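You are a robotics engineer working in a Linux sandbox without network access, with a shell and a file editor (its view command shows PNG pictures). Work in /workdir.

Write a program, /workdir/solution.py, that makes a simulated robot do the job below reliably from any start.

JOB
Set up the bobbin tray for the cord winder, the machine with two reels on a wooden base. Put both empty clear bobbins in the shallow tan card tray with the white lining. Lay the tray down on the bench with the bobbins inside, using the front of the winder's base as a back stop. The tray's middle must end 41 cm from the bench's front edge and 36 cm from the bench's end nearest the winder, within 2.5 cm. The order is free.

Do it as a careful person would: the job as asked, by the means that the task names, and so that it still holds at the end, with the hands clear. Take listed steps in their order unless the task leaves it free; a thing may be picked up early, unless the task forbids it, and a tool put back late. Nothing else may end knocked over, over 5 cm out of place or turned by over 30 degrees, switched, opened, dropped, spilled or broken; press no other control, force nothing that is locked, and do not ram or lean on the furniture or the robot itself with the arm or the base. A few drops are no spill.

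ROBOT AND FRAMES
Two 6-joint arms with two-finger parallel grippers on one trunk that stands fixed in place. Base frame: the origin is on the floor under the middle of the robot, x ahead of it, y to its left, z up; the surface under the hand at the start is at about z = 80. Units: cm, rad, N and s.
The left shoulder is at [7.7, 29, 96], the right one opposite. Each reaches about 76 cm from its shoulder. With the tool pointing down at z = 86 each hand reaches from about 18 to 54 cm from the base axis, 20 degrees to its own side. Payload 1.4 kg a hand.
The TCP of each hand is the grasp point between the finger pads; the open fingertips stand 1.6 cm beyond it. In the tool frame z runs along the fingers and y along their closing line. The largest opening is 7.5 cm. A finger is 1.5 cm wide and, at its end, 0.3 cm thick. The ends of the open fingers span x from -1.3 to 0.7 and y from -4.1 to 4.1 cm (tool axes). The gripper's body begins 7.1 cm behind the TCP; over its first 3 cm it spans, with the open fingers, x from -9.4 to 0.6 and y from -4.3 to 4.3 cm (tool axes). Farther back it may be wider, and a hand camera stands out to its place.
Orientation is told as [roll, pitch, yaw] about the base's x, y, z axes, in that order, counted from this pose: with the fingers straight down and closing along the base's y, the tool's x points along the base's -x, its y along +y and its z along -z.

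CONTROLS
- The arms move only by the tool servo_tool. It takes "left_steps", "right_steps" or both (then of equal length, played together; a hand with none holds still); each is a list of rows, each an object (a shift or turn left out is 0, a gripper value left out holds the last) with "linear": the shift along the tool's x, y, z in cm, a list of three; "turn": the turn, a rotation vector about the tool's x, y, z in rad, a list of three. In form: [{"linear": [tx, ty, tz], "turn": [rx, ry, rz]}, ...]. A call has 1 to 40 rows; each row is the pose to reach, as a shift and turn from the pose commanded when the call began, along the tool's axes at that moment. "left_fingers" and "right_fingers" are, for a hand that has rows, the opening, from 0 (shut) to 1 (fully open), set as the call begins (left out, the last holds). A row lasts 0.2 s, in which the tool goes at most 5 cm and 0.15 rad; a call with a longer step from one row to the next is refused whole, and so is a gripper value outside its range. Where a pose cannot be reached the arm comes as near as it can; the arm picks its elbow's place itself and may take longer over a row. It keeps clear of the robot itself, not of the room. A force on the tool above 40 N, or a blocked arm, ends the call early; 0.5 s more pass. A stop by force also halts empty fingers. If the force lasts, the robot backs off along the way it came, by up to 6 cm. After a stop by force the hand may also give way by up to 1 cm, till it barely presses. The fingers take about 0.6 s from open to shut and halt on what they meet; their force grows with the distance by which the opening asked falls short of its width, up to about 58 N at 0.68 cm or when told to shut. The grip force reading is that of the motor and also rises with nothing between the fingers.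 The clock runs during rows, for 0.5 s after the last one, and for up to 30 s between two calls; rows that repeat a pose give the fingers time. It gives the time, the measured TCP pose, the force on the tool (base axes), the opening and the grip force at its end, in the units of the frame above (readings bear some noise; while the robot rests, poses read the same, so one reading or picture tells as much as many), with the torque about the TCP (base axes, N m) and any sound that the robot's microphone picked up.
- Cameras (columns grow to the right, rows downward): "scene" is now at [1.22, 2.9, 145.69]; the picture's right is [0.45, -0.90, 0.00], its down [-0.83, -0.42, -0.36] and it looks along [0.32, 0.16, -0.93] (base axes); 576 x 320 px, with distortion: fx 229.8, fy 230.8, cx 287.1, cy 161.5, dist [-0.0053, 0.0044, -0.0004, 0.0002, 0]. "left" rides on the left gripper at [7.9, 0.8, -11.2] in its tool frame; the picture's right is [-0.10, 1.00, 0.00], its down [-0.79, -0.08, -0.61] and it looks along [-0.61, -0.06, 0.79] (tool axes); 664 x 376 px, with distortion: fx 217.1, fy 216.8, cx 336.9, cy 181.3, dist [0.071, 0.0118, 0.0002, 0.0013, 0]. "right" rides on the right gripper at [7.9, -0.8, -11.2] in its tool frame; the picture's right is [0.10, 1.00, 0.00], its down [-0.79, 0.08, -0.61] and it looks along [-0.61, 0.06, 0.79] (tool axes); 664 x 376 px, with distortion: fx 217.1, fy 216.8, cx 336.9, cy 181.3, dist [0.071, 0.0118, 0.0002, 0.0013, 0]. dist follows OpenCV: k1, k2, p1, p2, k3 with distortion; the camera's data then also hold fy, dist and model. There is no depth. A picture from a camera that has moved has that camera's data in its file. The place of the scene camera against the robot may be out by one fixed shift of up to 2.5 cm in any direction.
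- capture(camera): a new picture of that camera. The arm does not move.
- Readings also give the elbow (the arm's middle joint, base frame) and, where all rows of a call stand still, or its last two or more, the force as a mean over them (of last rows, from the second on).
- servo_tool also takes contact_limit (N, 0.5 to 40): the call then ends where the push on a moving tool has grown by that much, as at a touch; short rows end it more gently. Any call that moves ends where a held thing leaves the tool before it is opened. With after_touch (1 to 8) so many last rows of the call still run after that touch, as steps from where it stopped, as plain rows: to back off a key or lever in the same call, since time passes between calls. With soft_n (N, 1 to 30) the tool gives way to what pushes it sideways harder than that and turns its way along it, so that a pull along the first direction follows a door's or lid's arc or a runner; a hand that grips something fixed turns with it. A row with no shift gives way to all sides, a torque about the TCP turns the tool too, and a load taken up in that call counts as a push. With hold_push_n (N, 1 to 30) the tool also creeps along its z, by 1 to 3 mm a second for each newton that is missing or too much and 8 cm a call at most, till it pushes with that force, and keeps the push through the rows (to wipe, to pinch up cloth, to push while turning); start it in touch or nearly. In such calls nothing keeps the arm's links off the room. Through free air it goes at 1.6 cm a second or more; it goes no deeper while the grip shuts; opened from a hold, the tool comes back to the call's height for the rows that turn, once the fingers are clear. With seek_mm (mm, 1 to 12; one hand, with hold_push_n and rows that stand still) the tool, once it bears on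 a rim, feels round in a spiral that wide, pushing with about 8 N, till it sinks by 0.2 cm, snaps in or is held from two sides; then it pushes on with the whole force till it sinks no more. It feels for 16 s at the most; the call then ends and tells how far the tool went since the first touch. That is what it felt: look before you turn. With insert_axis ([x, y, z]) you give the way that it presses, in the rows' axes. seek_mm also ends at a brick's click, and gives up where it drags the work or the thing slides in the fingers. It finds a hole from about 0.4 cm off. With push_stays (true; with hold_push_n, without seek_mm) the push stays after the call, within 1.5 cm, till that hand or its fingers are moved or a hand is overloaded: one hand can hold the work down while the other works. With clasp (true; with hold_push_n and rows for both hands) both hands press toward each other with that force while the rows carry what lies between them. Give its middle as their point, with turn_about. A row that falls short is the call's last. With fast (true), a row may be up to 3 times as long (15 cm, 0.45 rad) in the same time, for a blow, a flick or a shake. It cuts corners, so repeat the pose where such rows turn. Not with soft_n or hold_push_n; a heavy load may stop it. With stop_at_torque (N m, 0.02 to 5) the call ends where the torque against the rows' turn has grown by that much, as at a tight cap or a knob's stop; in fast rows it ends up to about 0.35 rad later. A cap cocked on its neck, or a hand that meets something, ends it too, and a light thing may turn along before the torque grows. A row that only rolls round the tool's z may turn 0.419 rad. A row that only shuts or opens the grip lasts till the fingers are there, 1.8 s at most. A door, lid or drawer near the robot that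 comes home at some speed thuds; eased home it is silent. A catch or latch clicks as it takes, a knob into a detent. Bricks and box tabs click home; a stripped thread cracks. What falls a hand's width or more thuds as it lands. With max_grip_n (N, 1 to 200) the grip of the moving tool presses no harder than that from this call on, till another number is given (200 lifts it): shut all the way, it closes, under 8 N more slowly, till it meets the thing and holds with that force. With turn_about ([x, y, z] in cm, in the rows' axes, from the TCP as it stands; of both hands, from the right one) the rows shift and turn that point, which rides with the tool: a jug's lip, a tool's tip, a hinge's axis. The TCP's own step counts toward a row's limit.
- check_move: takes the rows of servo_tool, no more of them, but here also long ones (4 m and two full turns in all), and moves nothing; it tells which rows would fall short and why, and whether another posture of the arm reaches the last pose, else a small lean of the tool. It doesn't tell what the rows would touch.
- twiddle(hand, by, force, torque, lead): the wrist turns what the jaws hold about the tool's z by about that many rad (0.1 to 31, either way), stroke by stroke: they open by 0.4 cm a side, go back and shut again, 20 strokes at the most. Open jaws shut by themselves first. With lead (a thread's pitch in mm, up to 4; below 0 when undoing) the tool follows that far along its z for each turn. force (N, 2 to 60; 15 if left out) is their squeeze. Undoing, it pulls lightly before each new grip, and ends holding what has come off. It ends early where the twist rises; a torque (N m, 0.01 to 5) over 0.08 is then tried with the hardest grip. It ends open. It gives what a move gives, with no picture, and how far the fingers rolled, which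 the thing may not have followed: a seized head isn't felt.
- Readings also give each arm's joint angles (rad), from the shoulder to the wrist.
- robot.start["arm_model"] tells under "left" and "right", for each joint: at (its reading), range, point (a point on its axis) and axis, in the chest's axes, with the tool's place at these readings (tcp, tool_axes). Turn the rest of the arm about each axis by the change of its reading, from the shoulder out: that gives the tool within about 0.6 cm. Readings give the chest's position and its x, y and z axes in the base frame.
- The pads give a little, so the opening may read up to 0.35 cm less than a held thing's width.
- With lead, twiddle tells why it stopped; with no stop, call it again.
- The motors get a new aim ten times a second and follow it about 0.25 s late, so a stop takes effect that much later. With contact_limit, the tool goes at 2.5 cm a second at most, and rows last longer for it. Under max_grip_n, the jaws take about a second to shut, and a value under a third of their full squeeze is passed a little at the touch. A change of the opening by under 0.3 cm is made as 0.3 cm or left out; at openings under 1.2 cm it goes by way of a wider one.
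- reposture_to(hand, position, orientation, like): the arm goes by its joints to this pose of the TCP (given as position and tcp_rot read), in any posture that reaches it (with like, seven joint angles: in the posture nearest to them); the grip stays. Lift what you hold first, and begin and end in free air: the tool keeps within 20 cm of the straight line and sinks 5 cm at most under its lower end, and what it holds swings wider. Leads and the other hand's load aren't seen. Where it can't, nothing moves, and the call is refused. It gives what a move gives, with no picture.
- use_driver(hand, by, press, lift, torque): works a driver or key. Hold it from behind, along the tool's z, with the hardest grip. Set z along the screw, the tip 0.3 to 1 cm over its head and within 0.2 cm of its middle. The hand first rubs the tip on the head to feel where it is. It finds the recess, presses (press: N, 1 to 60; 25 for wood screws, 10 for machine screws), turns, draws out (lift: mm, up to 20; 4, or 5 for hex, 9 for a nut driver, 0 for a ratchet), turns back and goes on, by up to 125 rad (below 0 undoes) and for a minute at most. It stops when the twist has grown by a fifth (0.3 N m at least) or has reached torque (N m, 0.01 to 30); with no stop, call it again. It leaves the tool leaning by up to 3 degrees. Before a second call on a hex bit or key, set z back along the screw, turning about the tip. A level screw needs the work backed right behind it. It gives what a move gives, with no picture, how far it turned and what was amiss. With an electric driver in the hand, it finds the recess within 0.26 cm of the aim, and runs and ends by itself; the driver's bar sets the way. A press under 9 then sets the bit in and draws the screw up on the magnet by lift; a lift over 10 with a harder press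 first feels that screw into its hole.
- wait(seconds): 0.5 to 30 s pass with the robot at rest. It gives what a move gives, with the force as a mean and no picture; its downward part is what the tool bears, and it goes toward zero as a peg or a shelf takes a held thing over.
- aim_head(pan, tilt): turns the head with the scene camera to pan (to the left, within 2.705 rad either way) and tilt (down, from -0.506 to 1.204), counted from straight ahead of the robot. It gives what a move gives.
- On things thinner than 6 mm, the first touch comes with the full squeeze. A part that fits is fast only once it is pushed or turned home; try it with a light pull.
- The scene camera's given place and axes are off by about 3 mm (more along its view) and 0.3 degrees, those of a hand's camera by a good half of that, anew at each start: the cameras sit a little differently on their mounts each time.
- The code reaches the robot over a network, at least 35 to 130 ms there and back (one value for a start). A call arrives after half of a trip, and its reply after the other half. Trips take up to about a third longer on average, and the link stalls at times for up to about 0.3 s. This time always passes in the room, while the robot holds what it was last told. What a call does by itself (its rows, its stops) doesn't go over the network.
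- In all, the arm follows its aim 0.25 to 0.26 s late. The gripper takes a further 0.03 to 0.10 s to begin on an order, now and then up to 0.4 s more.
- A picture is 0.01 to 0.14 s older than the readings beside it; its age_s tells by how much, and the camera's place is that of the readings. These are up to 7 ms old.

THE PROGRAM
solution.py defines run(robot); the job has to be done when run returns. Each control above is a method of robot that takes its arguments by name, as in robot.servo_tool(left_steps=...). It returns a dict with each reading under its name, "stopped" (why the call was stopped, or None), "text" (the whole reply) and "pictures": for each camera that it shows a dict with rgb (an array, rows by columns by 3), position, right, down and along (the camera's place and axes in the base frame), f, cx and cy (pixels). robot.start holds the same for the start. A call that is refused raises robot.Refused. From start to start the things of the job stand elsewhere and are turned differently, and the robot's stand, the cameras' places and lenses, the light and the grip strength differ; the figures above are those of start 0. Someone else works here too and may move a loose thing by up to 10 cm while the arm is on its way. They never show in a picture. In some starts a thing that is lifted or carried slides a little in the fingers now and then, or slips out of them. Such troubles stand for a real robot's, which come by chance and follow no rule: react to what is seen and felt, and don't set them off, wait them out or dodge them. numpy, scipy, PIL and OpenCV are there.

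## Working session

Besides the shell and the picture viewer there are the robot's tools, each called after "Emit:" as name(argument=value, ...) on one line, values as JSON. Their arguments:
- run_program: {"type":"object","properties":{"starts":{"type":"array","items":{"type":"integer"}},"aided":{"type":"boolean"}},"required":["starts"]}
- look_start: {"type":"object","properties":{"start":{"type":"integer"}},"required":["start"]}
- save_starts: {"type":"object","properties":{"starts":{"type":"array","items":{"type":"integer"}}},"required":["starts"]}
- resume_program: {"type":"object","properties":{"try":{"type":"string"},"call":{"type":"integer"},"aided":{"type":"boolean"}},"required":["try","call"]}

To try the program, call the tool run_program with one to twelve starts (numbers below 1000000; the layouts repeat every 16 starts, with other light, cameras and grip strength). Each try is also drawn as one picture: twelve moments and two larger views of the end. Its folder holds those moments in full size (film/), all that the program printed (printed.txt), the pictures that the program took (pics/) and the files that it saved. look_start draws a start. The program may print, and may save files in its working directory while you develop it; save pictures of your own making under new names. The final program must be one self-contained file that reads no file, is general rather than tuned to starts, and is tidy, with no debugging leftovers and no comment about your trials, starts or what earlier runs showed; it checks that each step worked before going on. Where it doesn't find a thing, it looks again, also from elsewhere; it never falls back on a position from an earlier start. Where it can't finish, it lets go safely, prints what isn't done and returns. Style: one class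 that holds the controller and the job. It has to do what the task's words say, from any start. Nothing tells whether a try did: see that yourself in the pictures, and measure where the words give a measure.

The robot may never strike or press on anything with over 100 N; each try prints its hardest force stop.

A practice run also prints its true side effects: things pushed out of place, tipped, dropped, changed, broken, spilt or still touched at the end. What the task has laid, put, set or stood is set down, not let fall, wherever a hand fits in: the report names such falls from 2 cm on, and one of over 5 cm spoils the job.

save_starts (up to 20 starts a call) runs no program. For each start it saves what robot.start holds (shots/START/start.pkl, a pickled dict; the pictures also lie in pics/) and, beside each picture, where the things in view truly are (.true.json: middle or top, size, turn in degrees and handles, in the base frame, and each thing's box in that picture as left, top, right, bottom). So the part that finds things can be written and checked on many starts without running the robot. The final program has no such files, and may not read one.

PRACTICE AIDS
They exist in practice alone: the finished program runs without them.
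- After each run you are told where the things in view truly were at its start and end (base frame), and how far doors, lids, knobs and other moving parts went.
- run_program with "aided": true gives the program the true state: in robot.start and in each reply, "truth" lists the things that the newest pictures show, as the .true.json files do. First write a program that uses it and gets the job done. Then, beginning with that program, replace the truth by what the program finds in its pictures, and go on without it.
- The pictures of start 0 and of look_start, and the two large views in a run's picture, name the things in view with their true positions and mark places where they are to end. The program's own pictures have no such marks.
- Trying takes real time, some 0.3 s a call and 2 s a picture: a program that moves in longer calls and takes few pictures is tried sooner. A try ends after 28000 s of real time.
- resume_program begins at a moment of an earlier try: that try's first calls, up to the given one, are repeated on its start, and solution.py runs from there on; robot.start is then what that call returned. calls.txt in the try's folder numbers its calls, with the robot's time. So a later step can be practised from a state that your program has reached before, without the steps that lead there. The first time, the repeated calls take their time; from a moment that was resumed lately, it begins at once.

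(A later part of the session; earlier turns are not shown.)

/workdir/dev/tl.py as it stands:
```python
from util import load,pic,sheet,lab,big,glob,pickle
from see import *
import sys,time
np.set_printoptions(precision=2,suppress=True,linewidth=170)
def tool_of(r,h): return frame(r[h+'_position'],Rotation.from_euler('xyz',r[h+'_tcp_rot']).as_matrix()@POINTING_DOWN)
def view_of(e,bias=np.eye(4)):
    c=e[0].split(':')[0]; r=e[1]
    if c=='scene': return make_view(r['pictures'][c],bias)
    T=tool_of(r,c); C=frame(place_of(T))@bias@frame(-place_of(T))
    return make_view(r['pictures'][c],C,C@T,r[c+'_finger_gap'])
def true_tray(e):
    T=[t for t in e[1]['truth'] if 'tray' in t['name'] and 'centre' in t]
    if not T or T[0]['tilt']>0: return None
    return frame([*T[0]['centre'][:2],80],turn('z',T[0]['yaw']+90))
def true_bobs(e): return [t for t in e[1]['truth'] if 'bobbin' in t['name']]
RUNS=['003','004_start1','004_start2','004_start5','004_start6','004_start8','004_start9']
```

```bash
cd /workdir; cat dev/job.py
```

```text
# ---------------------------------------------------------------------------------- the job

class Setback(Exception):
    """A step that did not work; the job goes on from a new look at the bench."""


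class BobbinTrayJob:
    def __init__(self, robot):
        self.robot, self.readings = robot, robot.start
        self.arms = robot.start["arm_model"]
        self.chest = frame(robot.start["chest position"], np.array(robot.start["chest axes"]).T)
        self.offset = {hand: np.eye(4) for hand in SIDE}  # shift of the TCP, and turn about it
        self.scene_offset = np.eye(4)
        self.calibrated = set()
        self.working = None  # the hand that has looked into the tray since the last survey
        self.goal = self.stop = self.winder = self.tray = self.heights = None
        self.inside, self.loose = [], []
        self.doubted = []  # places where something only looked like a bobbin
        self.grasps = []

    # ------------------------------------------------------------------------------ moving

    def pose_as_read(self, hand):
        axes = Rotation.from_euler("xyz", self.readings[f"{hand}_tcp_rot"]).as_matrix()
        return frame(self.readings[f"{hand}_position"], axes @ POINTING_DOWN)

    def pose(self, hand):
        return offset_by(self.pose_as_read(hand), self.offset[hand])

    def to_readings(self, hand, pose):
        return offset_by(pose, frame(-place_of(self.offset[hand]), self.offset[hand][:3, :3].T))

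    def gap(self, hand):
        return self.readings[f"{hand}_finger_gap"]

    def step_to(self, hand, pose):
        """The shift and the turn, in the tool's axes, from the measured pose to another."""
        step = np.linalg.inv(self.pose_as_read(hand)) @ self.to_readings(hand, pose)
        return place_of(step), Rotation.from_matrix(step[:3, :3]).as_rotvec()

    def near_cranks(self, pose):
        body = carry_over(pose, BODY)
        room = CRANK_ROOM * (np.abs(body[:, 1] - self.winder[1]) > BETWEEN_CRANKS)
        return (beyond_walls(self.stop, body)[:, 2] + room).max() > 0

    def reaches(self, hand, *poses):
        """Whether the hand takes these poses with ease, clear of the winder and of the trunk."""
        low, high = np.array(self.arms[hand]["range"]).T
        for pose in poses:
            if self.winder is not None and self.near_cranks(pose):
                return False
            angles = solve_arm(self.arms[hand],
                               np.linalg.inv(self.chest) @ self.to_readings(hand, pose))
            if (angles is None or angles[ELBOW] < low[ELBOW] + 0.6
                    or np.minimum(angles - low, high - angles)[high > low].min() < 0.05):
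                return False
        steps = [self.step_to(hand, shifted(pose, [-1.2, 0, 0])) for pose in poses]
        verdict = self.robot.check_move(**{f"{hand}_steps": [
            {"linear": shift.tolist(), "turn": rotation.tolist()} for shift, rotation in steps]})
        return "fall short" not in verdict["text"]

    def servo(self, **arguments):
        try:
            self.readings = self.robot.servo_tool(**arguments)
        except self.robot.Refused as refusal:
            raise Setback(f"a move was refused: {refusal}") from refusal
        if self.readings["stopped"]:
            raise Setback(f"a move was stopped: {self.readings['stopped']}")

    def glide(self, hand, target, speed):
        """One smooth move by the step from the measured pose to the target."""
        shift, rotation = self.step_to(hand, target)
        rows = max(np.linalg.norm(shift) / speed, np.linalg.norm(rotation) / 0.09)
        shares = np.linspace(0, 1, min(int(rows) + 3, 41))[1:]
        self.servo(**{f"{hand}_steps": [
            {"linear": (share * shift).tolist(), "turn": (share * rotation).tolist()}
            for share in shares ** 2 * (3 - 2 * shares)]})

    def move(self, hand, target, within=1.5, speed=3.0, give=0.6, tries=4):
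        """Goes to a pose and takes up the soft joints' lag; it may end a further give short."""
        miss = np.inf
        for _ in range(tries):
            self.glide(hand, target, speed)
            before, (miss, angle) = miss, difference(self.pose(hand), target)
            blocked = miss > min(max(0.75 * before, 1.0), 4.5)
            if blocked or miss < within and angle < 4 * within:
                break
        if miss > within + give:
            raise Setback(f"the {hand} hand stayed {miss:.1f} cm short of a pose")

    def set_fingers(self, hand, gap, force=200):
        self.servo(**{f"{hand}_steps": [{}] * 4, f"{hand}_fingers": min(gap / FULL_GAP, 1.0)},
                   max_grip_n=force)

    def check_hold(self, hand, least, most):
        if not least < self.gap(hand) < most:
            raise Setback(f"the {hand} hand doesn't hold what it should (gap {self.gap(hand)} cm)")

    def set_down(self, hand, pose):
        """Goes level to above a pose, then down till the bench takes the load."""
        self.move(hand, at_height(pose, place_of(self.pose(hand))[2]), within=1.0, speed=1.5)
        self.move(hand, pose, within=0.35, speed=1.0, give=1.2, tries=2)

    def withdraw(self, hand):
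        """Draws a hand back along its fingers to the height where it travels."""
        if place_of(self.pose(hand))[2] < BENCH_Z + 5:
            self.move(hand, shifted(self.pose(hand), [-0.4, 0, 2]), within=0.9, speed=1.0)
        if place_of(self.pose(hand))[2] < TRAVEL_Z - 2:
            high = backed_off(self.pose(hand), TRAVEL_Z)
            high[0, 3] = max(high[0, 3], PARKED[0])
            leans = [(abs(more), frame(place_of(high), pointing(pitch_of(high) + more, yaw_of(high))))
                     for more in (0, 10, -10, 20, 30)]
            _, pose = self.cheapest(hand, leans)
            self.move(hand, high if pose is None else pose, within=2.5, speed=2.0)

    def park(self):
        """Takes both hands up, then aside, out of the scene camera's way."""
        self.working = None
        for hand, side in SIDE.items():
            parked = frame(PARKED * [1, side, 1], pointing(20, 15 * side))
            if difference(self.pose(hand), parked)[0] > 5:
                self.withdraw(hand)
                self.move(hand, parked, within=3.0)
                self.set_fingers(hand, FULL_GAP)

    # ------------------------------------------------------------------------------ looking

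    def look(self, camera):
        picture = self.robot.capture(camera=camera)["pictures"][camera]
        if camera == "scene":
            return make_view(picture, self.scene_offset)
        tool = self.pose(camera)
        return make_view(picture, tool @ np.linalg.inv(self.pose_as_read(camera)), tool,
                         self.gap(camera))

    def look_around(self):
        """Views of the bench from the head, then from each hand, for as long as they are asked."""
        self.park()
        for pan, tilt in HEAD_AIMS:
            self.readings = self.robot.aim_head(pan=pan, tilt=tilt)
            yield "scene", self.look("scene")
        for hand, side in SIDE.items():
            for x, y, yaw in HAND_AIMS:
                pose = frame([x, y * side, TRAVEL_Z + 3], pointing(20, yaw * side))
                if self.reaches(hand, pose):
                    self.move(hand, pose)
                    yield hand, self.look(hand)
            self.park()

    def survey(self):
        """Finds the tray, the goal if it isn't known yet, the clutter and the loose bobbins."""
        for camera, view in self.look_around():
            settled = camera == "scene" and self.goal is not None
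            tray = find_tray(view, 0.02 if settled else 1.5, 0.1 if camera == "scene" else 6,
                             self.tray and self.tray.pose)
            if tray is None:
                continue
            level = frame([*place_of(tray.pose)[:2], BENCH_Z], turn("z", yaw_of(tray.pose)))
            if camera == "scene":
                levelling = frame(place_of(level) - place_of(tray.pose))
            else:
                levelling = level @ np.linalg.inv(tray.pose)
            view.camera, view.rays = levelling @ view.camera, view.rays @ levelling[:3, :3].T
            tray.pose = level
            if self.goal is None and not self.take_goal(view, level, camera, levelling):
                continue
            self.tray, self.heights = tray, clutter_heights(view)
            self.loose = find_bobbins(view, tray, 0.05)
            if len(self.loose) > 2 and self.loose[1].match > SURE_MATCH:
                self.doubted += [other.place for other in self.loose[2:]]
            return
        raise Setback("the tray, the winder or the bench's edges were not found")

    def take_goal(self, view, tray, camera, levelling):
        found = find_goal(view, tray)
        if found is None:
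            return False
        self.goal, self.stop, self.winder = found
        if camera == "scene":
            self.scene_offset = levelling
        return True

    def calibrate(self, hand):
        """Sets the hand's offset so that its camera sees the tray where the survey did."""
        view = self.look(hand)
        seen = find_tray(view, 1.5, 6, self.tray.pose)
        if seen is None:
            raise Setback("the tray is not where it was")
        read, true = self.pose_as_read(hand), self.tray.pose @ np.linalg.inv(seen.pose) @ self.pose(hand)
        offset = frame(place_of(true) - place_of(read), true[:3, :3] @ read[:3, :3].T)
        known = hand in self.calibrated
        shift, angle = difference(offset, self.offset[hand] if known else np.eye(4))
        if shift > (2.0 if known else 5.0) or angle > (5 if known else 12):
            self.calibrated.discard(hand)
            raise Setback("the tray has been moved")
        self.offset[hand] = offset
        self.calibrated.add(hand)
        return view, seen

    def work_with(self, hand):
        """Brings a hand over the tray, to calibrate it and to see what lies inside."""
        if hand == self.working:
            return
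        self.park()
        middle, heights = place_of(self.tray.pose) + [0, 0, TRAY_HEIGHT / 2], self.obstacles()
        poses = [backed_off(frame(middle, pointing(pitch, yaw)), TRAVEL_Z)
                 for pitch in (15, 25, 35, 45) for yaw in range(-45, 46, 15)]
        views = []
        for pose in poses:
            costs = (pitch_of(pose) + abs(yaw_of(pose) - yaw_of(self.tray.pose)) / 2) / 20
            views.append((costs + crowding(heights, pose, gripper_points(FULL_GAP)), pose))
        _, pose = self.cheapest(hand, views)
        if pose is None:
            raise Setback(f"the {hand} hand can't look into the tray")
        self.move(hand, pose)
        self.inside = find_bobbins_inside(*self.calibrate(hand))
        self.working = hand

    def spot_bobbin(self, hand, near, within, least):
        """The loose bobbin that the hand's camera sees near a place, and that view."""
        view = self.look(hand)
        tray = fit_tray(view, self.tray.pose, 0.5, 1.5)
        if tray is None or tray.match < 0.55:
            tray = self.tray
        for bobbin in find_bobbins(view, tray, 0.3, near, within + 1.5):
            if bobbin.match > least and np.linalg.norm(bobbin.place - near) < within:
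                return bobbin, view
        raise Setback("no bobbin is where one was expected")

    def promise(self, bobbin):
        """A bobbin's match, less for each doubt about its place."""
        return bobbin.match - 0.18 * sum(np.linalg.norm(bobbin.place - p) < 2 for p in self.doubted)

    def likeliest(self, bobbins, least):
        return max((b for b in bobbins if self.promise(b) > least), key=self.promise, default=None)

    def search_bobbin(self):
        for camera, view in self.look_around():
            tray = find_tray(view, 0.5, 0.1 if camera == "scene" else 3, self.tray.pose)
            bobbin = self.likeliest(find_bobbins(view, tray or self.tray, 0.3), LIKELY_MATCH)
            if bobbin:
                return bobbin
        return self.likeliest(self.loose, 0.55)

    # ------------------------------------------------------------------------------ planning

    def obstacles(self, apart_from=None, walls=True):
        """Heights over PLAN that the gripper should keep above, with a margin round each thing."""
        heights = self.heights.copy()
        ground = np.dstack([PLAN, np.full(heights.shape, BENCH_Z)])
        beyond = beyond_walls(self.tray.pose, ground).max(axis=2)
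        heights[beyond < 1.2] = 0
        if apart_from is not None:
            heights[within_of(apart_from.place, 3.4)] = 0
        heights[np.abs(beyond) < CELL] = TRAY_HEIGHT * walls
        for bobbin in self.inside:
            for end in carry_over(self.tray.pose @ bobbin, [[0, 0, -1.0], [0, 0, 1.0]]):
                heights[within_of(end, FLANGE_RADIUS)] = 2 * place_of(bobbin)[2] - CARD
        heights[beyond_walls(self.stop, ground)[..., 2] > -0.5] = TALLEST
        return cv2.dilate(heights, disc(0.8 / CELL))

    def cheapest(self, hand, options, rises=(0,)):
        """The first of (cost, pose) by cost that the hand reaches, raised by each of the rises."""
        for cost, pose in sorted(options, key=lambda option: option[0]):
            if self.reaches(hand, *(shifted(pose, rise * UP) for rise in rises)):
                return cost, pose
        return np.inf, None

    def repeats(self, grasp, distance, angle):
        """How many grasps like this one were tried before."""
        return sum(np.less(difference(grasp, old), (distance, angle)).all() for old in self.grasps)

    def plan_pick(self, hand, bobbin, pitch):
        heights = self.obstacles(apart_from=bobbin)
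        place = bobbin.place + (0.75 if bobbin.lying else 1.7) * UP  # a flange amid the pads
        natural = np.degrees(np.arctan2(*(place[:2] - SHOULDER * [1, SIDE[hand]])[::-1]))
        yaws = wrapped(bobbin.yaw + np.array([0, 180])) if bobbin.lying else range(-90, 91, 10)
        points, options = gripper_points(width_of(bobbin) + 2.4), []
        for yaw in yaws:
            pose = frame(place, pointing(pitch, yaw))
            options.append((abs(yaw - 0.7 * natural) / 60 + self.repeats(pose, 2, 25)
                            + crowding(heights, pose, points), pose))
        return self.cheapest(hand, options, rises=(6, 0))

    def plan_put(self, hand, bobbin, grasp):
        """Where in the tray to put a bobbin that is held as by the grasp."""
        heights = self.obstacles()
        held = carry_over(np.linalg.inv(grasp) @ bobbin_pose(bobbin.place, bobbin.yaw, bobbin.lying),
                          rings(FLANGE_RADIUS, BOBBIN_LENGTH))
        points = np.vstack([held, gripper_points(width_of(bobbin) + 1.3)])
        side = np.sign(carry_over(np.linalg.inv(self.tray.pose), bobbin.place)[1])
        options = []
        for x, y, yaw in product((0, -1.5, 1.5), np.arange(-4.5, 4.6, 0.75), range(-60, 61, 20)):
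            place = [*carry_over(self.tray.pose, [x, y, 0])[:2], place_of(grasp)[2] + CARD]
            pose = frame(place, pointing(pitch_of(grasp), yaw))
            options.append(((abs(x) + abs(abs(y) - 3)) / 3 + 0.2 * (y * side < 0)
                            + abs(yaw - yaw_of(self.tray.pose)) / 60
                            + crowding(heights, pose, points), pose))
        return self.cheapest(hand, options, rises=(6, 0))

    def plan_bobbin(self, bobbin, hands):
        """The hand and the grasp that bring a bobbin into the tray most freely."""
        for pitch in (15, 30, 45, 50):
            plans = []
            for hand in hands:
                cost, grasp = self.plan_pick(hand, bobbin, pitch)
                if grasp is not None:
                    stretch = np.linalg.norm(bobbin.place[:2] - SHOULDER * [1, SIDE[hand]]) / 20
                    plans.append((cost + stretch + self.plan_put(hand, bobbin, grasp)[0], hand, grasp))
            cost, hand, grasp = min(plans, key=lambda plan: plan[0], default=(np.inf, None, None))
            if cost < np.inf:
                return hand, grasp
        raise Setback("a bobbin is out of reach")

    def plan_tray(self):
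        """A hand, its grasp of an end wall, and the place to which it can carry the tray so."""
        heights, plans = self.obstacles(walls=False), []
        for hand, end, x, pitch in product(SIDE, (1, -1), (-2, -0.5), (25, 35, 40, 45, 50)):
            hold = frame([x, end * (TRAY_HALF[1] - CARD / 2), 2.6], pointing(pitch, 0))
            grasp = self.tray.pose @ hold
            cost = (crowding(heights, grasp, gripper_points(TRAY_OPENING)) + abs(pitch - 41) / 10
                    + (x + 2) / 3 + (end != SIDE[hand]) + (hand == "right") / 2)
            plans.append((cost + self.repeats(grasp, 3, 3), hand, hold))
        on_the_way = self.stop @ frame([EASY_X - place_of(self.stop)[0], 0, 0])
        for place in (self.stop, on_the_way):
            for _, hand, hold in sorted(plans, key=lambda plan: plan[0]):
                grasp, put = self.tray.pose @ hold, place @ frame([1, 0, 0]) @ hold
                if self.reaches(hand, grasp, shifted(grasp, 3 * UP), shifted(put, 3 * UP), put):
                    return hand, grasp, place
        raise Setback("no hand reaches both the tray and its place")

    # ------------------------------------------------------------------------------ the steps

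    def bring_bobbin(self, bobbin):
        try:
            hand, _ = self.plan_bobbin(bobbin, SIDE)
        except Setback:
            self.doubted.append(bobbin.place)
            raise
        self.work_with(hand)
        bobbin, grasp = self.pick_bobbin(hand, self.confirm_bobbin(hand, bobbin))
        try:
            self.carry_bobbin(hand, bobbin, grasp)
        except Setback:
            if self.gap(hand) > 1.0:
                self.set_down(hand, grasp)
            raise
        finally:
            self.set_fingers(hand, max(self.gap(hand) + 1.3, 3.0), BOBBIN_GRIP_N)

    def confirm_bobbin(self, hand, bobbin):
        """Makes sure from above that a thing is an empty bobbin, and gives its place anew."""
        self.move(hand, backed_off(self.plan_bobbin(bobbin, [hand])[1], TRAVEL_Z))
        self.doubted.append(bobbin.place)
        bobbin, view = self.spot_bobbin(hand, bobbin.place, 4.0, 0.75)
        self.doubted.pop()
        self.heights = np.minimum(self.heights, clutter_heights(view))
        return bobbin

    def pick_bobbin(self, hand, bobbin):
        """Closes in on a bobbin with a look at each stage, and grips it."""
        _, grasp = self.plan_bobbin(bobbin, [hand])
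        self.grasps.append(grasp)
        self.set_fingers(hand, width_of(bobbin) + 2.4)
        self.move(hand, shifted(grasp, 5 * UP), within=0.5)
        for tolerance in (1.5, 1.0):
            seen, _ = self.spot_bobbin(hand, bobbin.place, tolerance, 0.65)
            if seen.lying != bobbin.lying:
                raise Setback("a bobbin has toppled")
            grasp, bobbin = shifted(grasp, seen.place - bobbin.place), seen
            if difference(self.pose(hand), grasp)[0] > 0.35:
                self.move(hand, grasp, within=0.3, speed=1.0)
        self.set_fingers(hand, 0, BOBBIN_TOUCH_N)
        self.set_fingers(hand, 0, BOBBIN_GRIP_N)
        return bobbin, self.pose(hand)

    def carry_bobbin(self, hand, bobbin, grasp):
        """Takes a gripped bobbin low over the tray's wall and down to its floor."""
        self.check_hold(hand, 1.0, 5.0)
        for _ in range(3):
            _, put = self.plan_put(hand, bobbin, grasp)
            if put is None:
                break
            way = np.linspace(place_of(self.pose(hand)), place_of(put), 40)
            heights = cv2.dilate(self.obstacles(apart_from=bobbin), disc(1.0 / CELL))
            z = place_of(grasp)[2] + max(height_at(heights, way).max(), TRAY_HEIGHT) + 1.0
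            self.move(hand, at_height(self.pose(hand), z), within=0.4, speed=1.5)
            self.move(hand, at_height(put, z), within=0.8, speed=2.0)
            self.check_hold(hand, 1.0, 5.0)
            seen = find_tray(self.look(hand), 0.5, 2, self.tray.pose)
            if seen is None:
                break
            shift, angle = difference(seen.pose, self.tray.pose)
            if shift < 1.5 and angle < 8:
                self.set_down(hand, shifted(put, place_of(seen.pose) - place_of(self.tray.pose)
                                            - 0.2 * UP))
                return
            self.tray.pose = frame([*place_of(seen.pose)[:2], BENCH_Z], turn("z", yaw_of(seen.pose)))
        raise Setback("the tray is not where the bobbin can be put in")

    def bring_tray(self):
        hand, grasp, place = self.plan_tray()
        self.work_with(hand)
        self.set_fingers(hand, TRAY_OPENING)
        self.move(hand, shifted(grasp, [-2, 0, 5.5]), within=0.5)
        self.calibrate(hand)
        self.grasps.append(grasp)
        self.move(hand, shifted(grasp, 3.5 * UP), within=0.3, speed=1.0)
        self.move(hand, grasp, within=0.22, speed=1.0)
        self.set_fingers(hand, 0, TRAY_GRIP_N)
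        grasp = self.pose(hand)
        try:
            self.carry_tray(hand, np.linalg.inv(self.tray.pose) @ grasp, place)
        except Setback:
            if self.gap(hand) > 0.1:
                self.set_down(hand, at_height(self.pose(hand), place_of(grasp)[2]))
            raise
        finally:
            self.set_fingers(hand, TRAY_OPENING, TRAY_GRIP_N)

    def carry_tray(self, hand, hold, place):
        """Takes the gripped tray sideways, then ahead, lays it down and slides it to its place."""
        self.check_hold(hand, 0.1, 0.7)
        self.move(hand, shifted(self.pose(hand), 3 * UP), within=0.8, speed=1.0)
        for x in (min(place_of(np.linalg.inv(place) @ self.tray.pose)[0], -2), -2):
            self.move(hand, place @ frame([x, 0, 2.8]) @ hold, within=1.0, speed=1.2)
            self.check_hold(hand, 0.1, 0.7)
        self.set_down(hand, place @ frame([-2, 0, -0.2]) @ hold)
        against = at_height(place @ frame([0.7, 0, 0]) @ hold, place_of(self.pose(hand))[2])
        self.move(hand, against, within=0.4, speed=0.5, give=2.0, tries=2)

    def tray_is_home(self):
        x, y, _ = place_of(np.linalg.inv(self.stop) @ self.tray.pose)
        return abs(x) < 0.9 and abs(y) < 1.2 and difference(self.tray.pose, self.stop)[1] < 5

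    def fill_step(self):
        """Brings one more bobbin if the tray lacks one and one is found; tells whether it did."""
        bobbin = self.likeliest(self.loose, SURE_MATCH)
        if bobbin is None:
            self.work_with(self.plan_tray()[0])
            if len(self.inside) == 2:
                return False
            bobbin = self.likeliest(self.loose, LIKELY_MATCH) or self.search_bobbin()
            if bobbin is None:
                return False
        self.bring_bobbin(bobbin)
        return True

    def run(self):
        for _ in range(ROUNDS):
            try:
                self.survey()
                if self.fill_step():
                    continue
                if self.tray_is_home():
                    break
                self.bring_tray()
            except Setback as setback:
                print(f"Setback: {setback}.")
        self.finish()

    def finish(self):
        try:
            self.survey()
        except Setback as setback:
            print(f"Not checked: {setback}.")
        if len(self.inside) < 2:
            print(f"Not done: {len(self.inside)} of the 2 bobbins seen in the tray.")
        if self.tray is None or not self.tray_is_home():
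            print("Not done: the tray is not at its place against the winder's base.")
        elif len(self.inside) == 2:
            miss = difference(self.tray.pose, self.goal)[0]
            print(f"Done: both bobbins are in the tray, {miss:.1f} cm from the asked place.")


def run(robot):
    BobbinTrayJob(robot).run()
```

```bash
cd /workdir; cat dev/hook.py dev/sc_drop.py dev/summ.py dev/show.py; ls runs/013_start13 runs/013_start13/pics | head -60; cut -c1-200 runs/013_start13/trace.txt | head -150
```

```text
# ===== development hook =====
import pickle as _pk, sys as _sys, time as _time, traceback as _tb
np.set_printoptions(precision=2, suppress=True, linewidth=200)
class Traced(BobbinTrayJob):
    def __init__(s, robot):
        super().__init__(robot); s.log=[]; s.f=open('trace.txt','w'); s.truth=[]
    def say(s,*a): print(f"{s.readings['time_s']:6.1f}",*a,file=s.f,flush=True)
    def who(s,n=2):
        f=_sys._getframe(n); out=[]
        while f and len(out)<2:
            if f.f_code.co_name not in('move','glide','servo','look','wrap'): out.append(f.f_code.co_name)
            f=f.f_back
        return '<'.join(out)
    def things(s):
        return ' '.join(f"{t['name'].split()[-1][:6]}{np.array(t['centre'])}y{t['yaw']}t{t['tilt']}" for t in s.truth if 'centre' in t and ('bobbin' in t['name'] or 'tray' in t['name']))
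    def glide(s,hand,target,speed):
        try: super().glide(hand,target,speed)
        finally:
            p=s.pose(hand); s.say(' ',s.who(),hand,place_of(target),f"p{pitch_of(target):.0f} y{yaw_of(target):.0f}",'err',place_of(p)-place_of(target),f"{difference(p,target)[1]:.1f}",'F',s.readings[hand+'_contact_force'],'gap',s.gap(hand),'OUT' if 'out of reach' in s.readings['text'] else '',s.readings['stopped'] or '')
    def set_fingers(s,hand,gap,force=200):
        super().set_fingers(hand,gap,force); s.say('  fingers',hand,round(gap,1),'->',s.gap(hand),s.readings[hand+'_finger_force'])
    def look(s,camera):
        cap=s.robot.capture; got={}
        class R:
            def capture(_,camera): got.update(cap(camera=camera)); return got
        r=s.robot; s.robot=R()
        try: v=super().look(camera)
        finally: s.robot=r
        s.truth=got.get('truth',[]); s.log.append((camera+':'+s.who(),{**s.readings,**got,'offset':s.offset.get(camera,s.scene_offset),'tray':s.tray and s.tray.pose}))
        s.say('look',len(s.log)-1,camera,s.who(),s.things()); return v
    def survey(s):
        super().survey(); s.say('SURVEY tray',place_of(s.tray.pose),f"{yaw_of(s.tray.pose):.1f} m{s.tray.match:.2f}",'stop',place_of(s.stop),'goal',place_of(s.goal),bobs(s.loose))
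    def calibrate(s,hand):
        r=super().calibrate(hand); s.say('CAL',hand,place_of(s.offset[hand]),np.degrees(Rotation.from_matrix(s.offset[hand][:3,:3]).as_rotvec()),f"m{r[1].match:.2f}"); return r
    def work_with(s,hand):
        super().work_with(hand); s.say('INSIDE',*[place_of(b) for b in s.inside])
    def spot_bobbin(s,*a):
        r=super().spot_bobbin(*a); s.say('SPOT',bobs([r[0]])); return r
def bobs(B): return ' '.join(f"{b.place}{'L%.0f'%b.yaw if b.lying else 'S'} m{b.match:.2f}" for b in B[:4])
def run(robot):
    j=Traced(robot); old=Setback.__init__
    def init(self,m): j.say('SETBACK',m); Exception.__init__(self,m)
    Setback.__init__=init
    try:
        globals().get('scenario',lambda j:None)(j)
        j.run()
    finally: _pk.dump(j.log,open('log.pkl','wb')); j.f.close(); Setback.__init__=old

def scenario(j):
    # a held bobbin falls out in mid-carry, once for each bobbin
    g=j.glide; st={'n':0}
    def glide(hand,target,speed):
        who=j.who(2)
        if who.startswith('carry_bobbin') and speed==2.0 and st['n']<2 and j.gap(hand)>1:
            st['n']+=1
            p=j.pose(hand); d=place_of(target)-place_of(p)
            share=np.random.default_rng(int(abs(d[0])*1000)).choice([0.15,0.3,0.8,1.0])
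            g(hand,frame(place_of(p)+share*d+[0,0,.5],pointing(pitch_of(p)+15,yaw_of(p))),speed)
            j.servo(**{hand+'_steps':[{'linear':[0.5*k,0,0]} for k in range(1,5)],hand+'_fingers':0.5})
            j.set_fingers(hand,0,15); j.say('DROPPED',share)
        g(hand,target,speed)
    j.glide=glide
import sys,re,glob,pickle,numpy as np
for d in sorted(sum((glob.glob(f'/workdir/runs/{a}*') for a in sys.argv[1:]),[])):
    T=open(d+'/trace.txt').read().split('\n'); print('==',d.split('/')[-1])
    for l in T:
        if 'SETBACK' in l or 'OUT' in l: print('  ',l[:170])
    print('   inside',[l.count('[') for l in T if 'INSIDE' in l],'cal',[l.split('m')[-1] for l in T if 'CAL' in l],'spot',[l.split('m')[-1] for l in T if 'SPOT' in l])
    print('   grips',[l.split('->')[1].split()[0] for l in T if 'fingers' in l and ' 0 ->' in l],'tray',[re.search(r'(left|right) .*?(p\d+)',l).group(1,2) for l in T if 'carry_tray<' in l][-1:], 'end',[l[l.find('b['):] for l in T if 'look' in l and 'scene' in l][-1][:100])
from tl import *
def view_logged(e):
    c=e[0].split(':')[0]; r=e[1]
    if c=='scene': return make_view(r['pictures'][c],r['offset'])
    T=tool_of(r,c); P=frame(place_of(T)+place_of(r['offset']),r['offset'][:3,:3]@T[:3,:3])
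    return make_view(r['pictures'][c],P@np.linalg.inv(T),P,r[c+'_finger_gap'])
def g(a,lo,hi): return np.clip((a-lo)/(hi-lo)*255,0,255).astype(np.uint8)
if __name__=='__main__':
    L=load(sys.argv[1]); ims=[]
    for i in map(int,sys.argv[2:]):
        e=L[i]; v=view_logged(e)
        ims+=[lab(pic(e)['rgb'][:,:,::-1],i),g(v.blue,-.3,.4)*v.usable]
    sheet(ims,2,'a',(664,376))
runs/013_start13:
calls.txt
film
film.png
log.pkl
pics
printed.txt
solution.py
trace.txt

runs/013_start13/pics:
000_left.json
000_left.png
000_right.json
000_right.png
000_scene.json
000_scene.png
007_scene.json
007_scene.png
013_left.json
013_left.png
017_left.json
017_left.png
023_left.json
023_left.png
027_left.json
027_left.png
050_scene.json
050_scene.png
055_right.json
055_right.png
060_right.json
060_right.png
067_right.json
067_right.png
069_right.json
069_right.png
090_scene.json
090_scene.png
094_left.json
094_left.png
1061_right.json
1061_right.png
1066_right.json
1066_right.png
106_scene.json
106_scene.png
1072_right.json
1072_right.png
1074_right.json
1074_right.png
1082_right.json
1082_right.png
1095_scene.json
1095_scene.png
1099_left.json
1099_left.png
110_left.json
110_left.png
1111_scene.json
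   3.0   park<look_around left [ 27.  38. 102.] p20 y15 err [-0.03 -0.08  0.  ] 0.5 F [0.0, -1.3, 0.0] gap 7.51  
   4.4   fingers left 7.5 -> 7.51 0.1
   6.2   park<look_around right [ 27. -38. 102.] p20 y-15 err [ 0.06 -0.1   0.06] 0.3 F [1.1, -1.7, 1.9] gap 7.51  
   7.5   fingers right 7.5 -> 7.51 0.0
   8.7 look 0 scene look_around<survey bobbin[ 46.7 -24.2  82.2]y-45.0t0 bobbin[49.9 15.9 82.2]y91.0t0 tray[38.2 -3.  81.9]y-90.0t0
   8.7 SURVEY tray [37.68 -4.26 80.  ] 0.3 m0.73 stop [64.82 -7.43 80.  ] goal [63.68 -7.43 80.  ] [49.31 14.61 82.2 ]S m0.94 [ 46.38 -25.27  82.2 ]S m0.92 [ 55.07 -36.59  81.45]L49 m0.72
  15.9   work_with<work_with left [33.63 -4.26 97.  ] p15 y-0 err [0.04 0.2  0.35] 0.8 F [-4.2, 6.6, -2.2] gap 7.51  
  15.9 look 1 left calibrate<calibrate bobbin[ 46.7 -24.2  82.2]y-45.0t0 bobbin[49.9 15.9 82.2]y91.0t0 tray[38.2 -3.  81.9]y-90.0t0
  15.9 CAL left [0.75 0.51 0.08] [4.16 1.23 1.5 ] m0.74
  15.9 INSIDE
  18.9   confirm_bobbin<bring_bobbin left [45.86 15.22 97.  ] p15 y-10 err [-0.23 -0.19 -0.06] 0.6 F [-0.4, -0.6, 0.1] gap 7.51  
  18.9 look 2 left spot_bobbin<spot_bobbin bobbin[ 46.7 -24.2  82.2]y-45.0t0 bobbin[49.9 15.9 82.2]y91.0t0 tray[38.2 -3.  81.9]y-90.0t0
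  18.9 SPOT [51.51 15.77 82.03]S m0.94
  21.4   fingers left 5.3 -> 5.31 0.0
  23.0   pick_bobbin<bring_bobbin left [51.51 15.77 88.73] p15 y-10 err [-0.01 -0.01  0.23] 0.3 F [-7.2, 1.5, -1.0] gap 5.31  
  23.0 look 3 left spot_bobbin<spot_bobbin bobbin[ 46.7 -24.2  82.2]y-45.0t0 bobbin[49.9 15.9 82.2]y91.0t0 tray[38.2 -3.  81.9]y-90.0t0
  23.0 SPOT [51.22 15.99 82.07]S m0.94
  25.5   pick_bobbin<bring_bobbin left [51.22 15.99 83.77] p15 y-10 err [ 0.43 -0.18  0.42] 0.8 F [-0.1, -1.0, 2.7] gap 5.31  
  26.5   pick_bobbin<bring_bobbin left [51.22 15.99 83.77] p15 y-10 err [-0.02 -0.04 -0.28] 0.2 F [1.0, -0.6, 0.8] gap 5.31  
  26.5 look 4 left spot_bobbin<spot_bobbin bobbin[ 46.7 -24.2  82.2]y-45.0t0 bobbin[49.9 15.9 82.2]y91.0t0 tray[38.2 -3.  81.9]y-90.0t0
  26.5 SPOT [51.01 16.02 82.25]S m0.90
  28.1   pick_bobbin<bring_bobbin left [51.01 16.02 83.95] p15 y-10 err [-0.02  0.05 -0.62] 0.5 F [2.2, -1.2, -0.1] gap 5.31  
  29.1   pick_bobbin<bring_bobbin left [51.01 16.02 83.95] p15 y-10 err [-0.41  0.18 -0.61] 1.4 F [1.0, 0.1, -1.7] gap 5.31  
  30.1   pick_bobbin<bring_bobbin left [51.01 16.02 83.95] p15 y-10 err [-0.01 -0.05 -0.03] 0.3 F [10.1, -3.2, -1.8] gap 5.31  
  33.2   fingers left 0 -> 2.75 7.2
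  34.6   fingers left 0 -> 2.73 15.5
  36.3   carry_bobbin<bring_bobbin left [51.1  15.99 88.84] p15 y-10 err [-0.21  0.05 -0.41] 0.4 F [-2.4, 0.3, -2.8] gap 2.73  
  37.3   carry_bobbin<bring_bobbin left [51.1  15.99 88.84] p15 y-10 err [ 0.02 -0.09  0.3 ] 0.1 F [5.1, -1.0, -1.1] gap 2.73  
  38.9   carry_bobbin<bring_bobbin left [47.08 10.75 89.55] p31 y-10 err [0.25 0.03 0.21] 0.2 F [4.2, -1.1, 0.8] gap 2.73  
  43.7   fingers left 0 -> 0.0 25.7
  43.7 DROPPED 0.3
  46.1   carry_bobbin<bring_bobbin left [37.67 -1.26 88.84] p15 y-0 err [0.12 0.09 0.58] 1.2 F [-4.1, 5.2, -1.9] gap 0.0  
  46.1 SETBACK the left hand doesn't hold what it should (gap 0.0 cm)
  47.6   fingers left 3.0 -> 2.99 0.0
  49.3   withdraw<park left [35.65 -1.22 97.  ] p16 y-0 err [-0.16  0.02 -1.  ] 1.4 F [-0.2, 1.2, -1.7] gap 2.99  
  52.9   park<look_around left [ 27.  38. 102.] p20 y15 err [-0.21 -0.2   0.2 ] 0.8 F [-1.9, -1.8, -3.2] gap 2.99  
  54.7   fingers left 7.5 -> 7.48 0.1
  55.8 look 5 scene look_around<survey bobbin[ 46.7 -24.2  82.2]y-45.0t0 bobbin[54.   9.7 81.5]y80.0t90 tray[38.2 -3.  81.9]y-90.0t0
  55.8 SURVEY tray [37.69 -4.26 80.  ] 0.3 m0.72 stop [64.82 -7.43 80.  ] goal [63.68 -7.43 80.  ] [ 46.35 -25.23  82.2 ]S m0.92 [53.48  8.53 81.45]L83 m0.84 [ 54.98 -36.51  81.46]L50 m0.77
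  60.4   work_with<work_with right [33.64 -4.26 97.  ] p15 y-0 err [ 0.12 -0.06 -0.02] 0.4 F [-5.3, -6.5, -3.5] gap 7.51  
  60.4 look 6 right calibrate<calibrate bobbin[ 46.7 -24.2  82.2]y-45.0t0 bobbin[54.   9.7 81.5]y80.0t90 tray[38.2 -3.  81.9]y-90.0t0
  60.4 CAL right [-0.52 -1.11  0.22] [-0.88  1.51 -0.49] m0.75
  60.4 INSIDE
  63.4   confirm_bobbin<bring_bobbin right [ 42.84 -25.23  97.  ] p15 y-0 err [-0.34  0.12 -0.08] 0.6 F [-4.8, 0.5, -0.7] gap 7.51  
  63.4 look 7 right spot_bobbin<spot_bobbin bobbin[ 46.7 -24.2  82.2]y-45.0t0 bobbin[54.   9.7 81.5]y80.0t90 tray[38.2 -3.  81.9]y-90.0t0
  63.4 SPOT [ 46.51 -25.79  81.9 ]S m0.93
  65.7   fingers right 5.3 -> 5.31 0.0
  67.3   pick_bobbin<bring_bobbin right [ 46.51 -25.79  88.6 ] p15 y-0 err [0.28 0.07 0.58] 0.8 F [-5.6, -1.8, 1.9] gap 5.31  
  68.3   pick_bobbin<bring_bobbin right [ 46.51 -25.79  88.6 ] p15 y-0 err [-0.01 -0.05 -0.13] 0.3 F [0.8, 0.6, 1.4] gap 5.31  
  68.3 look 8 right spot_bobbin<spot_bobbin bobbin[ 46.7 -24.2  82.2]y-45.0t0 bobbin[54.   9.7 81.5]y80.0t90 tray[38.2 -3.  81.9]y-90.0t0
  68.3 SPOT [ 46.66 -25.56  82.07]S m0.92
  70.7   pick_bobbin<bring_bobbin right [ 46.66 -25.56  83.77] p15 y-0 err [ 0.05 -0.11  0.12] 0.3 F [1.1, -0.6, 1.8] gap 5.31  
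  70.7 look 9 right spot_bobbin<spot_bobbin bobbin[ 46.7 -24.2  82.2]y-45.0t0 bobbin[54.   9.7 81.5]y80.0t90 tray[38.2 -3.  81.9]y-90.0t0
  70.7 SPOT [ 46.68 -25.25  82.18]S m0.93
  72.2   pick_bobbin<bring_bobbin right [ 46.68 -25.25  83.88] p15 y-0 err [-0.03 -0.04 -0.05] 0.2 F [-1.2, -1.1, 2.2] gap 5.31  
  75.4   fingers right 0 -> 2.78 7.0
  76.8   fingers right 0 -> 2.75 15.9
  78.5   carry_bobbin<bring_bobbin right [ 46.64 -25.25  88.57] p15 y-0 err [-0.35 -0.06 -1.35] 1.7 F [-1.0, -0.5, -3.1] gap 2.75  
  79.5   carry_bobbin<bring_bobbin right [ 46.64 -25.25  88.57] p15 y-0 err [-0.02  0.01  0.07] 0.1 F [-3.0, -0.7, -2.6] gap 2.75  
  81.0   carry_bobbin<bring_bobbin right [ 43.95 -19.85  89.12] p30 y-0 err [0.26 0.05 0.43] 0.4 F [4.6, -0.4, -1.1] gap 2.75  
  86.0   fingers right 0 -> 0.0 0.1
  86.0 DROPPED 0.3
  88.2   carry_bobbin<bring_bobbin right [37.71 -7.26 88.57] p15 y-0 err [ 0.   -0.17  0.35] 1.0 F [-4.4, -4.5, -1.2] gap 0.0  
  88.2 SETBACK the right hand doesn't hold what it should (gap 0.0 cm)
  90.2   fingers right 3.0 -> 2.99 0.1
  92.1   withdraw<park right [35.44 -7.39 97.  ] p16 y-0 err [-0.05  0.1  -0.79] 1.3 F [-0.1, -0.4, -2.1] gap 2.99  
  95.1   park<look_around right [ 27. -38. 102.] p20 y-15 err [ 0.01  0.14 -0.08] 0.4 F [-1.0, 3.2, -4.3] gap 2.99  
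  97.1   fingers right 7.5 -> 7.48 0.0
  98.2 look 10 scene look_around<survey bobbin[ 48.5 -19.   81.5]y-91.0t90 bobbin[54.   9.7 81.5]y80.0t90 tray[38.2 -3.  81.9]y-90.0t0
  98.2 SURVEY tray [37.69 -4.25 80.  ] 0.3 m0.73 stop [64.82 -7.43 80.  ] goal [63.68 -7.43 80.  ] [53.48  8.53 81.44]L82 m0.85 [ 48.13 -20.02  81.44]L88 m0.85 [ 55.18 -36.69  81.46]L228 m0.72
 103.4   work_with<work_with left [33.64 -4.25 97.  ] p15 y-0 err [-0.03  0.19  0.39] 0.9 F [-3.9, 6.6, -2.5] gap 7.48  
 103.4 look 11 left calibrate<calibrate bobbin[ 48.5 -19.   81.5]y-91.0t90 bobbin[54.   9.7 81.5]y80.0t90 tray[38.2 -3.  81.9]y-90.0t0
 103.4 CAL left [0.75 0.4  0.  ] [4.55 1.43 1.89] m0.74
 103.4 INSIDE
 103.4 INSIDE
 108.0   confirm_bobbin<bring_bobbin left [54.01 12.46 97.  ] p15 y-98 err [ 0.56 -4.3   1.6 ] 17.9 F [-15.3, 4.1, -9.8] gap 7.48 OUT 
 108.0 SETBACK the left hand stayed 4.6 cm short of a pose
 112.8   park<look_around left [ 27.  38. 102.] p20 y15 err [-2.2   1.15  4.93] 11.0 F [-2.7, 0.1, -5.8] gap 7.48  
 112.8 SETBACK the left hand stayed 5.5 cm short of a pose
 114.2   park<look_around left [ 27.  38. 102.] p20 y15 err [-0.03  0.36  0.45] 0.7 F [1.9, 1.3, 3.7] gap 7.48  
 115.6   fingers left 7.5 -> 7.48 0.1
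 116.7 look 12 scene look_around<survey bobbin[ 48.5 -19.   81.5]y-91.0t90 bobbin[54.   9.7 81.5]y80.0t90 tray[38.2 -3.  81.9]y-90.0t0
 116.7 SURVEY tray [37.69 -4.26 80.  ] 0.3 m0.73 stop [64.82 -7.43 80.  ] goal [63.68 -7.43 80.  ] [53.46  8.46 81.45]L84 m0.84 [ 48.13 -20.05  81.45]L87 m0.83 [ 54.96 -36.54  81.46]L49 m0.74
 122.0   work_with<work_with left [33.64 -4.26 97.  ] p15 y-0 err [ 0.35 -0.01  0.34] 1.2 F [-1.2, 3.7, -1.2] gap 7.48  
 122.0 look 13 left calibrate<calibrate bobbin[ 48.5 -19.   81.5]y-91.0t90 bobbin[54.   9.7 81.5]y80.0t90 tray[38.2 -3.  81.9]y-90.0t0
 122.0 CAL left [ 0.74  0.49 -0.08] [4.32 1.43 1.8 ] m0.74
 122.0 INSIDE
 122.0 INSIDE
 126.6   confirm_bobbin<bring_bobbin left [53.9 12.4 97. ] p15 y-96 err [ 0.65 -4.07  1.35] 17.4 F [-13.6, 3.7, -7.6] gap 7.48 OUT 
 127.6   confirm_bobbin<bring_bobbin left [53.9 12.4 97. ] p15 y-96 err [ 0.45 -3.58 -0.39] 14.6 F [-7.0, 2.3, -7.4] gap 7.48 OUT 
 127.6 SETBACK the left hand stayed 3.6 cm short of a pose
 132.4   park<look_around left [ 27.  38. 102.] p20 y15 err [-2.43  1.11  5.29] 8.9 F [-0.2, 0.2, -1.1] gap 7.48  
 132.4 SETBACK the left hand stayed 5.9 cm short of a pose
 133.7   park<look_around left [ 27.  38. 102.] p20 y15 err [-0.11  0.31  0.23] 0.6 F [1.6, 0.1, 1.7] gap 7.48  
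 135.1   fingers left 7.5 -> 7.48 0.1
 136.1 look 14 scene look_around<survey bobbin[ 48.5 -19.   81.5]y-91.0t90 bobbin[54.   9.7 81.5]y80.0t90 tray[38.2 -3.  81.9]y-90.0t0
 136.1 SURVEY tray [37.69 -4.27 80.  ] 0.3 m0.73 stop [64.82 -7.43 80.  ] goal [63.68 -7.43 80.  ] [53.52  8.53 81.44]L82 m0.85 [ 48.13 -19.99  81.45]L-90 m0.83 [ 54.87 -36.45  81.46]L49 m0.75
 141.5   work_with<work_with left [33.64 -4.27 97.  ] p15 y-0 err [-0.05 -0.09  0.33] 0.7 F [0.0, 2.1, -0.9] gap 7.48  
 141.5 look 15 left calibrate<calibrate bobbin[ 48.5 -19.   81.5]y-91.0t90 bobbin[54.   9.7 81.5]y80.0t90 tray[38.2 -3.  81.9]y-90.0t0
 141.5 CAL left [ 0.74  0.4  -0.03] [4.49 1.37 1.88] m0.74
 141.5 INSIDE
 141.5 INSIDE
 146.4   confirm_bobbin<bring_bobbin left [54.07 12.46 97.  ] p15 y-98 err [ 0.55 -3.99  1.18] 16.9 F [1.1, -2.2, -1.7] gap 7.48 OUT 
 147.4   confirm_bobbin<bring_bobbin left [54.07 12.46 97.  ] p15 y-98 err [ 0.13 -3.5  -0.28] 14.4 F [-10.2, 3.1, -6.6] gap 7.48 OUT 
 147.4 SETBACK the left hand stayed 3.5 cm short of a pose
 152.2   park<look_around left [ 27.  38. 102.] p20 y15 err [-2.1   1.04  4.65] 8.7 F [0.4, -0.6, -1.8] gap 7.48  
 152.2 SETBACK the left hand stayed 5.2 cm short of a pose
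 153.3   park<look_around left [ 27.  38. 102.] p20 y15 err [-0.08  0.33  0.41] 0.7 F [1.4, 0.9, 3.2] gap 7.48  
 154.7   fingers left 7.5 -> 7.48 0.1
 155.8 look 16 scene look_around<survey bobbin[ 48.5 -19.   81.5]y-91.0t90 bobbin[54.   9.7 81.5]y80.0t90 tray[38.2 -3.  81.9]y-90.0t0
 155.8 SURVEY tray [37.69 -4.26 80.  ] 0.3 m0.73 stop [64.82 -7.43 80.  ] goal [63.68 -7.43 80.  ] [53.49  8.52 81.44]L83 m0.83 [ 48.13 -20.04  81.45]L87 m0.82 [ 55.09 -36.57  81.47]L229 m0.74
 160.9   work_with<work_with left [33.64 -4.26 97.  ] p15 y-0 err [ 0.07 -0.08  0.33] 1.0 F [-4.4, 6.4, -2.8] gap 7.48  
 160.9 look 17 left calibrate<calibrate bobbin[ 48.5 -19.   81.5]y-91.0t90 bobbin[54.   9.7 81.5]y80.0t90 tray[38.2 -3.  81.9]y-90.0t0
 160.9 CAL left [ 0.75  0.44 -0.08] [4.39 1.38 1.86] m0.74
 160.9 INSIDE
 160.9 INSIDE
 165.6   confirm_bobbin<bring_bobbin left [53.99 12.46 97.  ] p15 y-97 err [ 0.6  -4.32  1.46] 18.1 F [-14.4, 4.2, -9.0] gap 7.48 OUT 
 165.6 SETBACK the left hand stayed 4.6 cm short of a pose
 170.2   park<look_around left [ 27.  38. 102.] p20 y15 err [-2.16  1.35  5.09] 10.5 F [0.5, -0.5, -0.1] gap 7.48  
 170.2 SETBACK the left hand stayed 5.7 cm short of a pose
 171.6   park<look_around left [ 27.  38. 102.] p20 y15 err [-0.2   0.05  0.24] 0.7 F [2.7, 1.9, 3.3] gap 7.48  
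 173.0   fingers left 7.5 -> 7.48 0.0
 174.1 look 18 scene look_around<survey bobbin[ 48.5 -19.   81.5]y-91.0t90 bobbin[54.   9.7 81.5]y80.0t90 tray[38.2 -3.  81.9]y-90.0t0
 174.1 SURVEY tray [37.7  -4.26 80.  ] 0.3 m0.73 stop [64.82 -7.43 80.  ] goal [63.68 -7.43 80.  ] [ 48.13 -20.06  81.45]L88 m0.85 [53.46  8.52 81.45]L82 m0.84 [ 55.06 -36.52  81.46]L48 m0.76
 179.2   work_with<work_with left [33.64 -4.26 97.  ] p15 y-0 err [0.33 0.17 0.35] 0.9 F [-6.4, 8.3, -4.4] gap 7.48  
 179.2 look 19 left calibrate<calibrate bobbin[ 48.5 -19.   81.5]y-91.0t90 bobbin[54.   9.7 81.5]y80.0t90 tray[38.2 -3.  81.9]y-90.0t0
 179.2 CAL left [ 0.72  0.5  -0.05] [4.2  1.4  1.74] m0.74
 179.2 INSIDE
 255.2   park<work_with left [ 27.  38. 102.] p20 y15 err [-0.09 -0.2  -0.08] 0.6 F [-1.9, -2.4, -2.6] gap 7.48  
 256.6   fingers left 7.5 -> 7.48 0.0
 259.9   work_with<work_with right [33.64 -4.26 97.  ] p15 y-0 err [ 0.16 -0.2   0.7 ] 1.0 F [-4.5, -6.0, -3.6] gap 7.48  
 259.9 look 20 right calibrate<calibrate bobbin[ 48.5 -19.   81.5]y-91.0t90 bobbin[54.   9.7 81.5]y80.0t90 tray[38.2 -3.  81.9]y-90.0t0
 259.9 CAL right [-0.53 -1.25  0.2 ] [-0.57  1.57 -0.29] m0.75
 259.9 INSIDE
 264.9   confirm_bobbin<bring_bobbin right [ 47.97 -24.02  97.  ] p15 y88 err [-0.08  0.24  0.09] 0.5 F [-4.6, -0.2, -2.6] gap 7.48  
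 264.9 look 21 right spot_bobbin<spot_bobbin bobbin[ 48.5 -19.   81.5]y-91.0t90 bobbin[54.   9.7 81.5]y80.0t90 tray[38.2 -3.  81.9]y-90.0t0
 264.9 SPOT [ 47.82 -20.04  81.41]L89 m0.85
 267.4   fingers right 6.8 -> 6.76 0.0
 269.0   pick_bobbin<bring_bobbin right [ 47.82 -20.04  87.16] p15 y89 err [ 0.16 -0.23  0.46] 0.6 F [0.3, 0.0, 2.1] gap 6.76  
 270.0   pick_bobbin<bring_bobbin right [ 47.82 -20.04  87.16] p15 y89 err [ 0.02  0.1  -0.09] 0.3 F [0.9, 0.0, 2.0] gap 6.76  
 270.0 look 22 right spot_bobbin<spot_bobbin bobbin[ 48.5 -19.   81.5]y-91.0t90 bobbin[54.   9.7 81.5]y80.0t90 tray[38.2 -3.  81.9]y-90.0t0
 270.0 SPOT [ 47.93 -19.58  81.54]L89 m0.81
 272.7   pick_bobbin<bring_bobbin right [ 47.93 -19.58  82.29] p15 y89 err [0.03 0.04 0.11] 0.4 F [-0.7, -1.0, 1.4] gap 6.76  
 272.7 look 23 right spot_bobbin<spot_bobbin bobbin[ 48.5 -19.   81.5]y-91.0t90 bobbin[54.   9.7 81.5]y80.0t90 tray[38.2 -3.  81.9]y-90.0t0
 272.7 SPOT [ 47.97 -19.5   81.63]L89 m0.73
 276.9   fingers right 0 -> 4.44 10.2
 278.3   fingers right 0 -> 4.44 10.2
 279.9   carry_bobbin<bring_bobbin right [ 47.78 -19.59  86.87] p15 y89 err [-0.31 -0.12 -1.27] 1.4 F [1.1, -0.8, -2.7] gap 4.44  
 280.9   carry_bobbin<bring_bobbin right [ 47.78 -19.59  86.87] p15 y89 err [-0.03 -0.03  0.02] 0.1 F [0.1, 0.0, -1.9] gap 4.44  
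 285.3   carry_bobbin<bring_bobbin right [37.71 -7.26 86.87] p15 y-0 err [0.29 0.16 0.26] 0.6 F [-1.7, -2.2, -0.8] gap 4.44  
```

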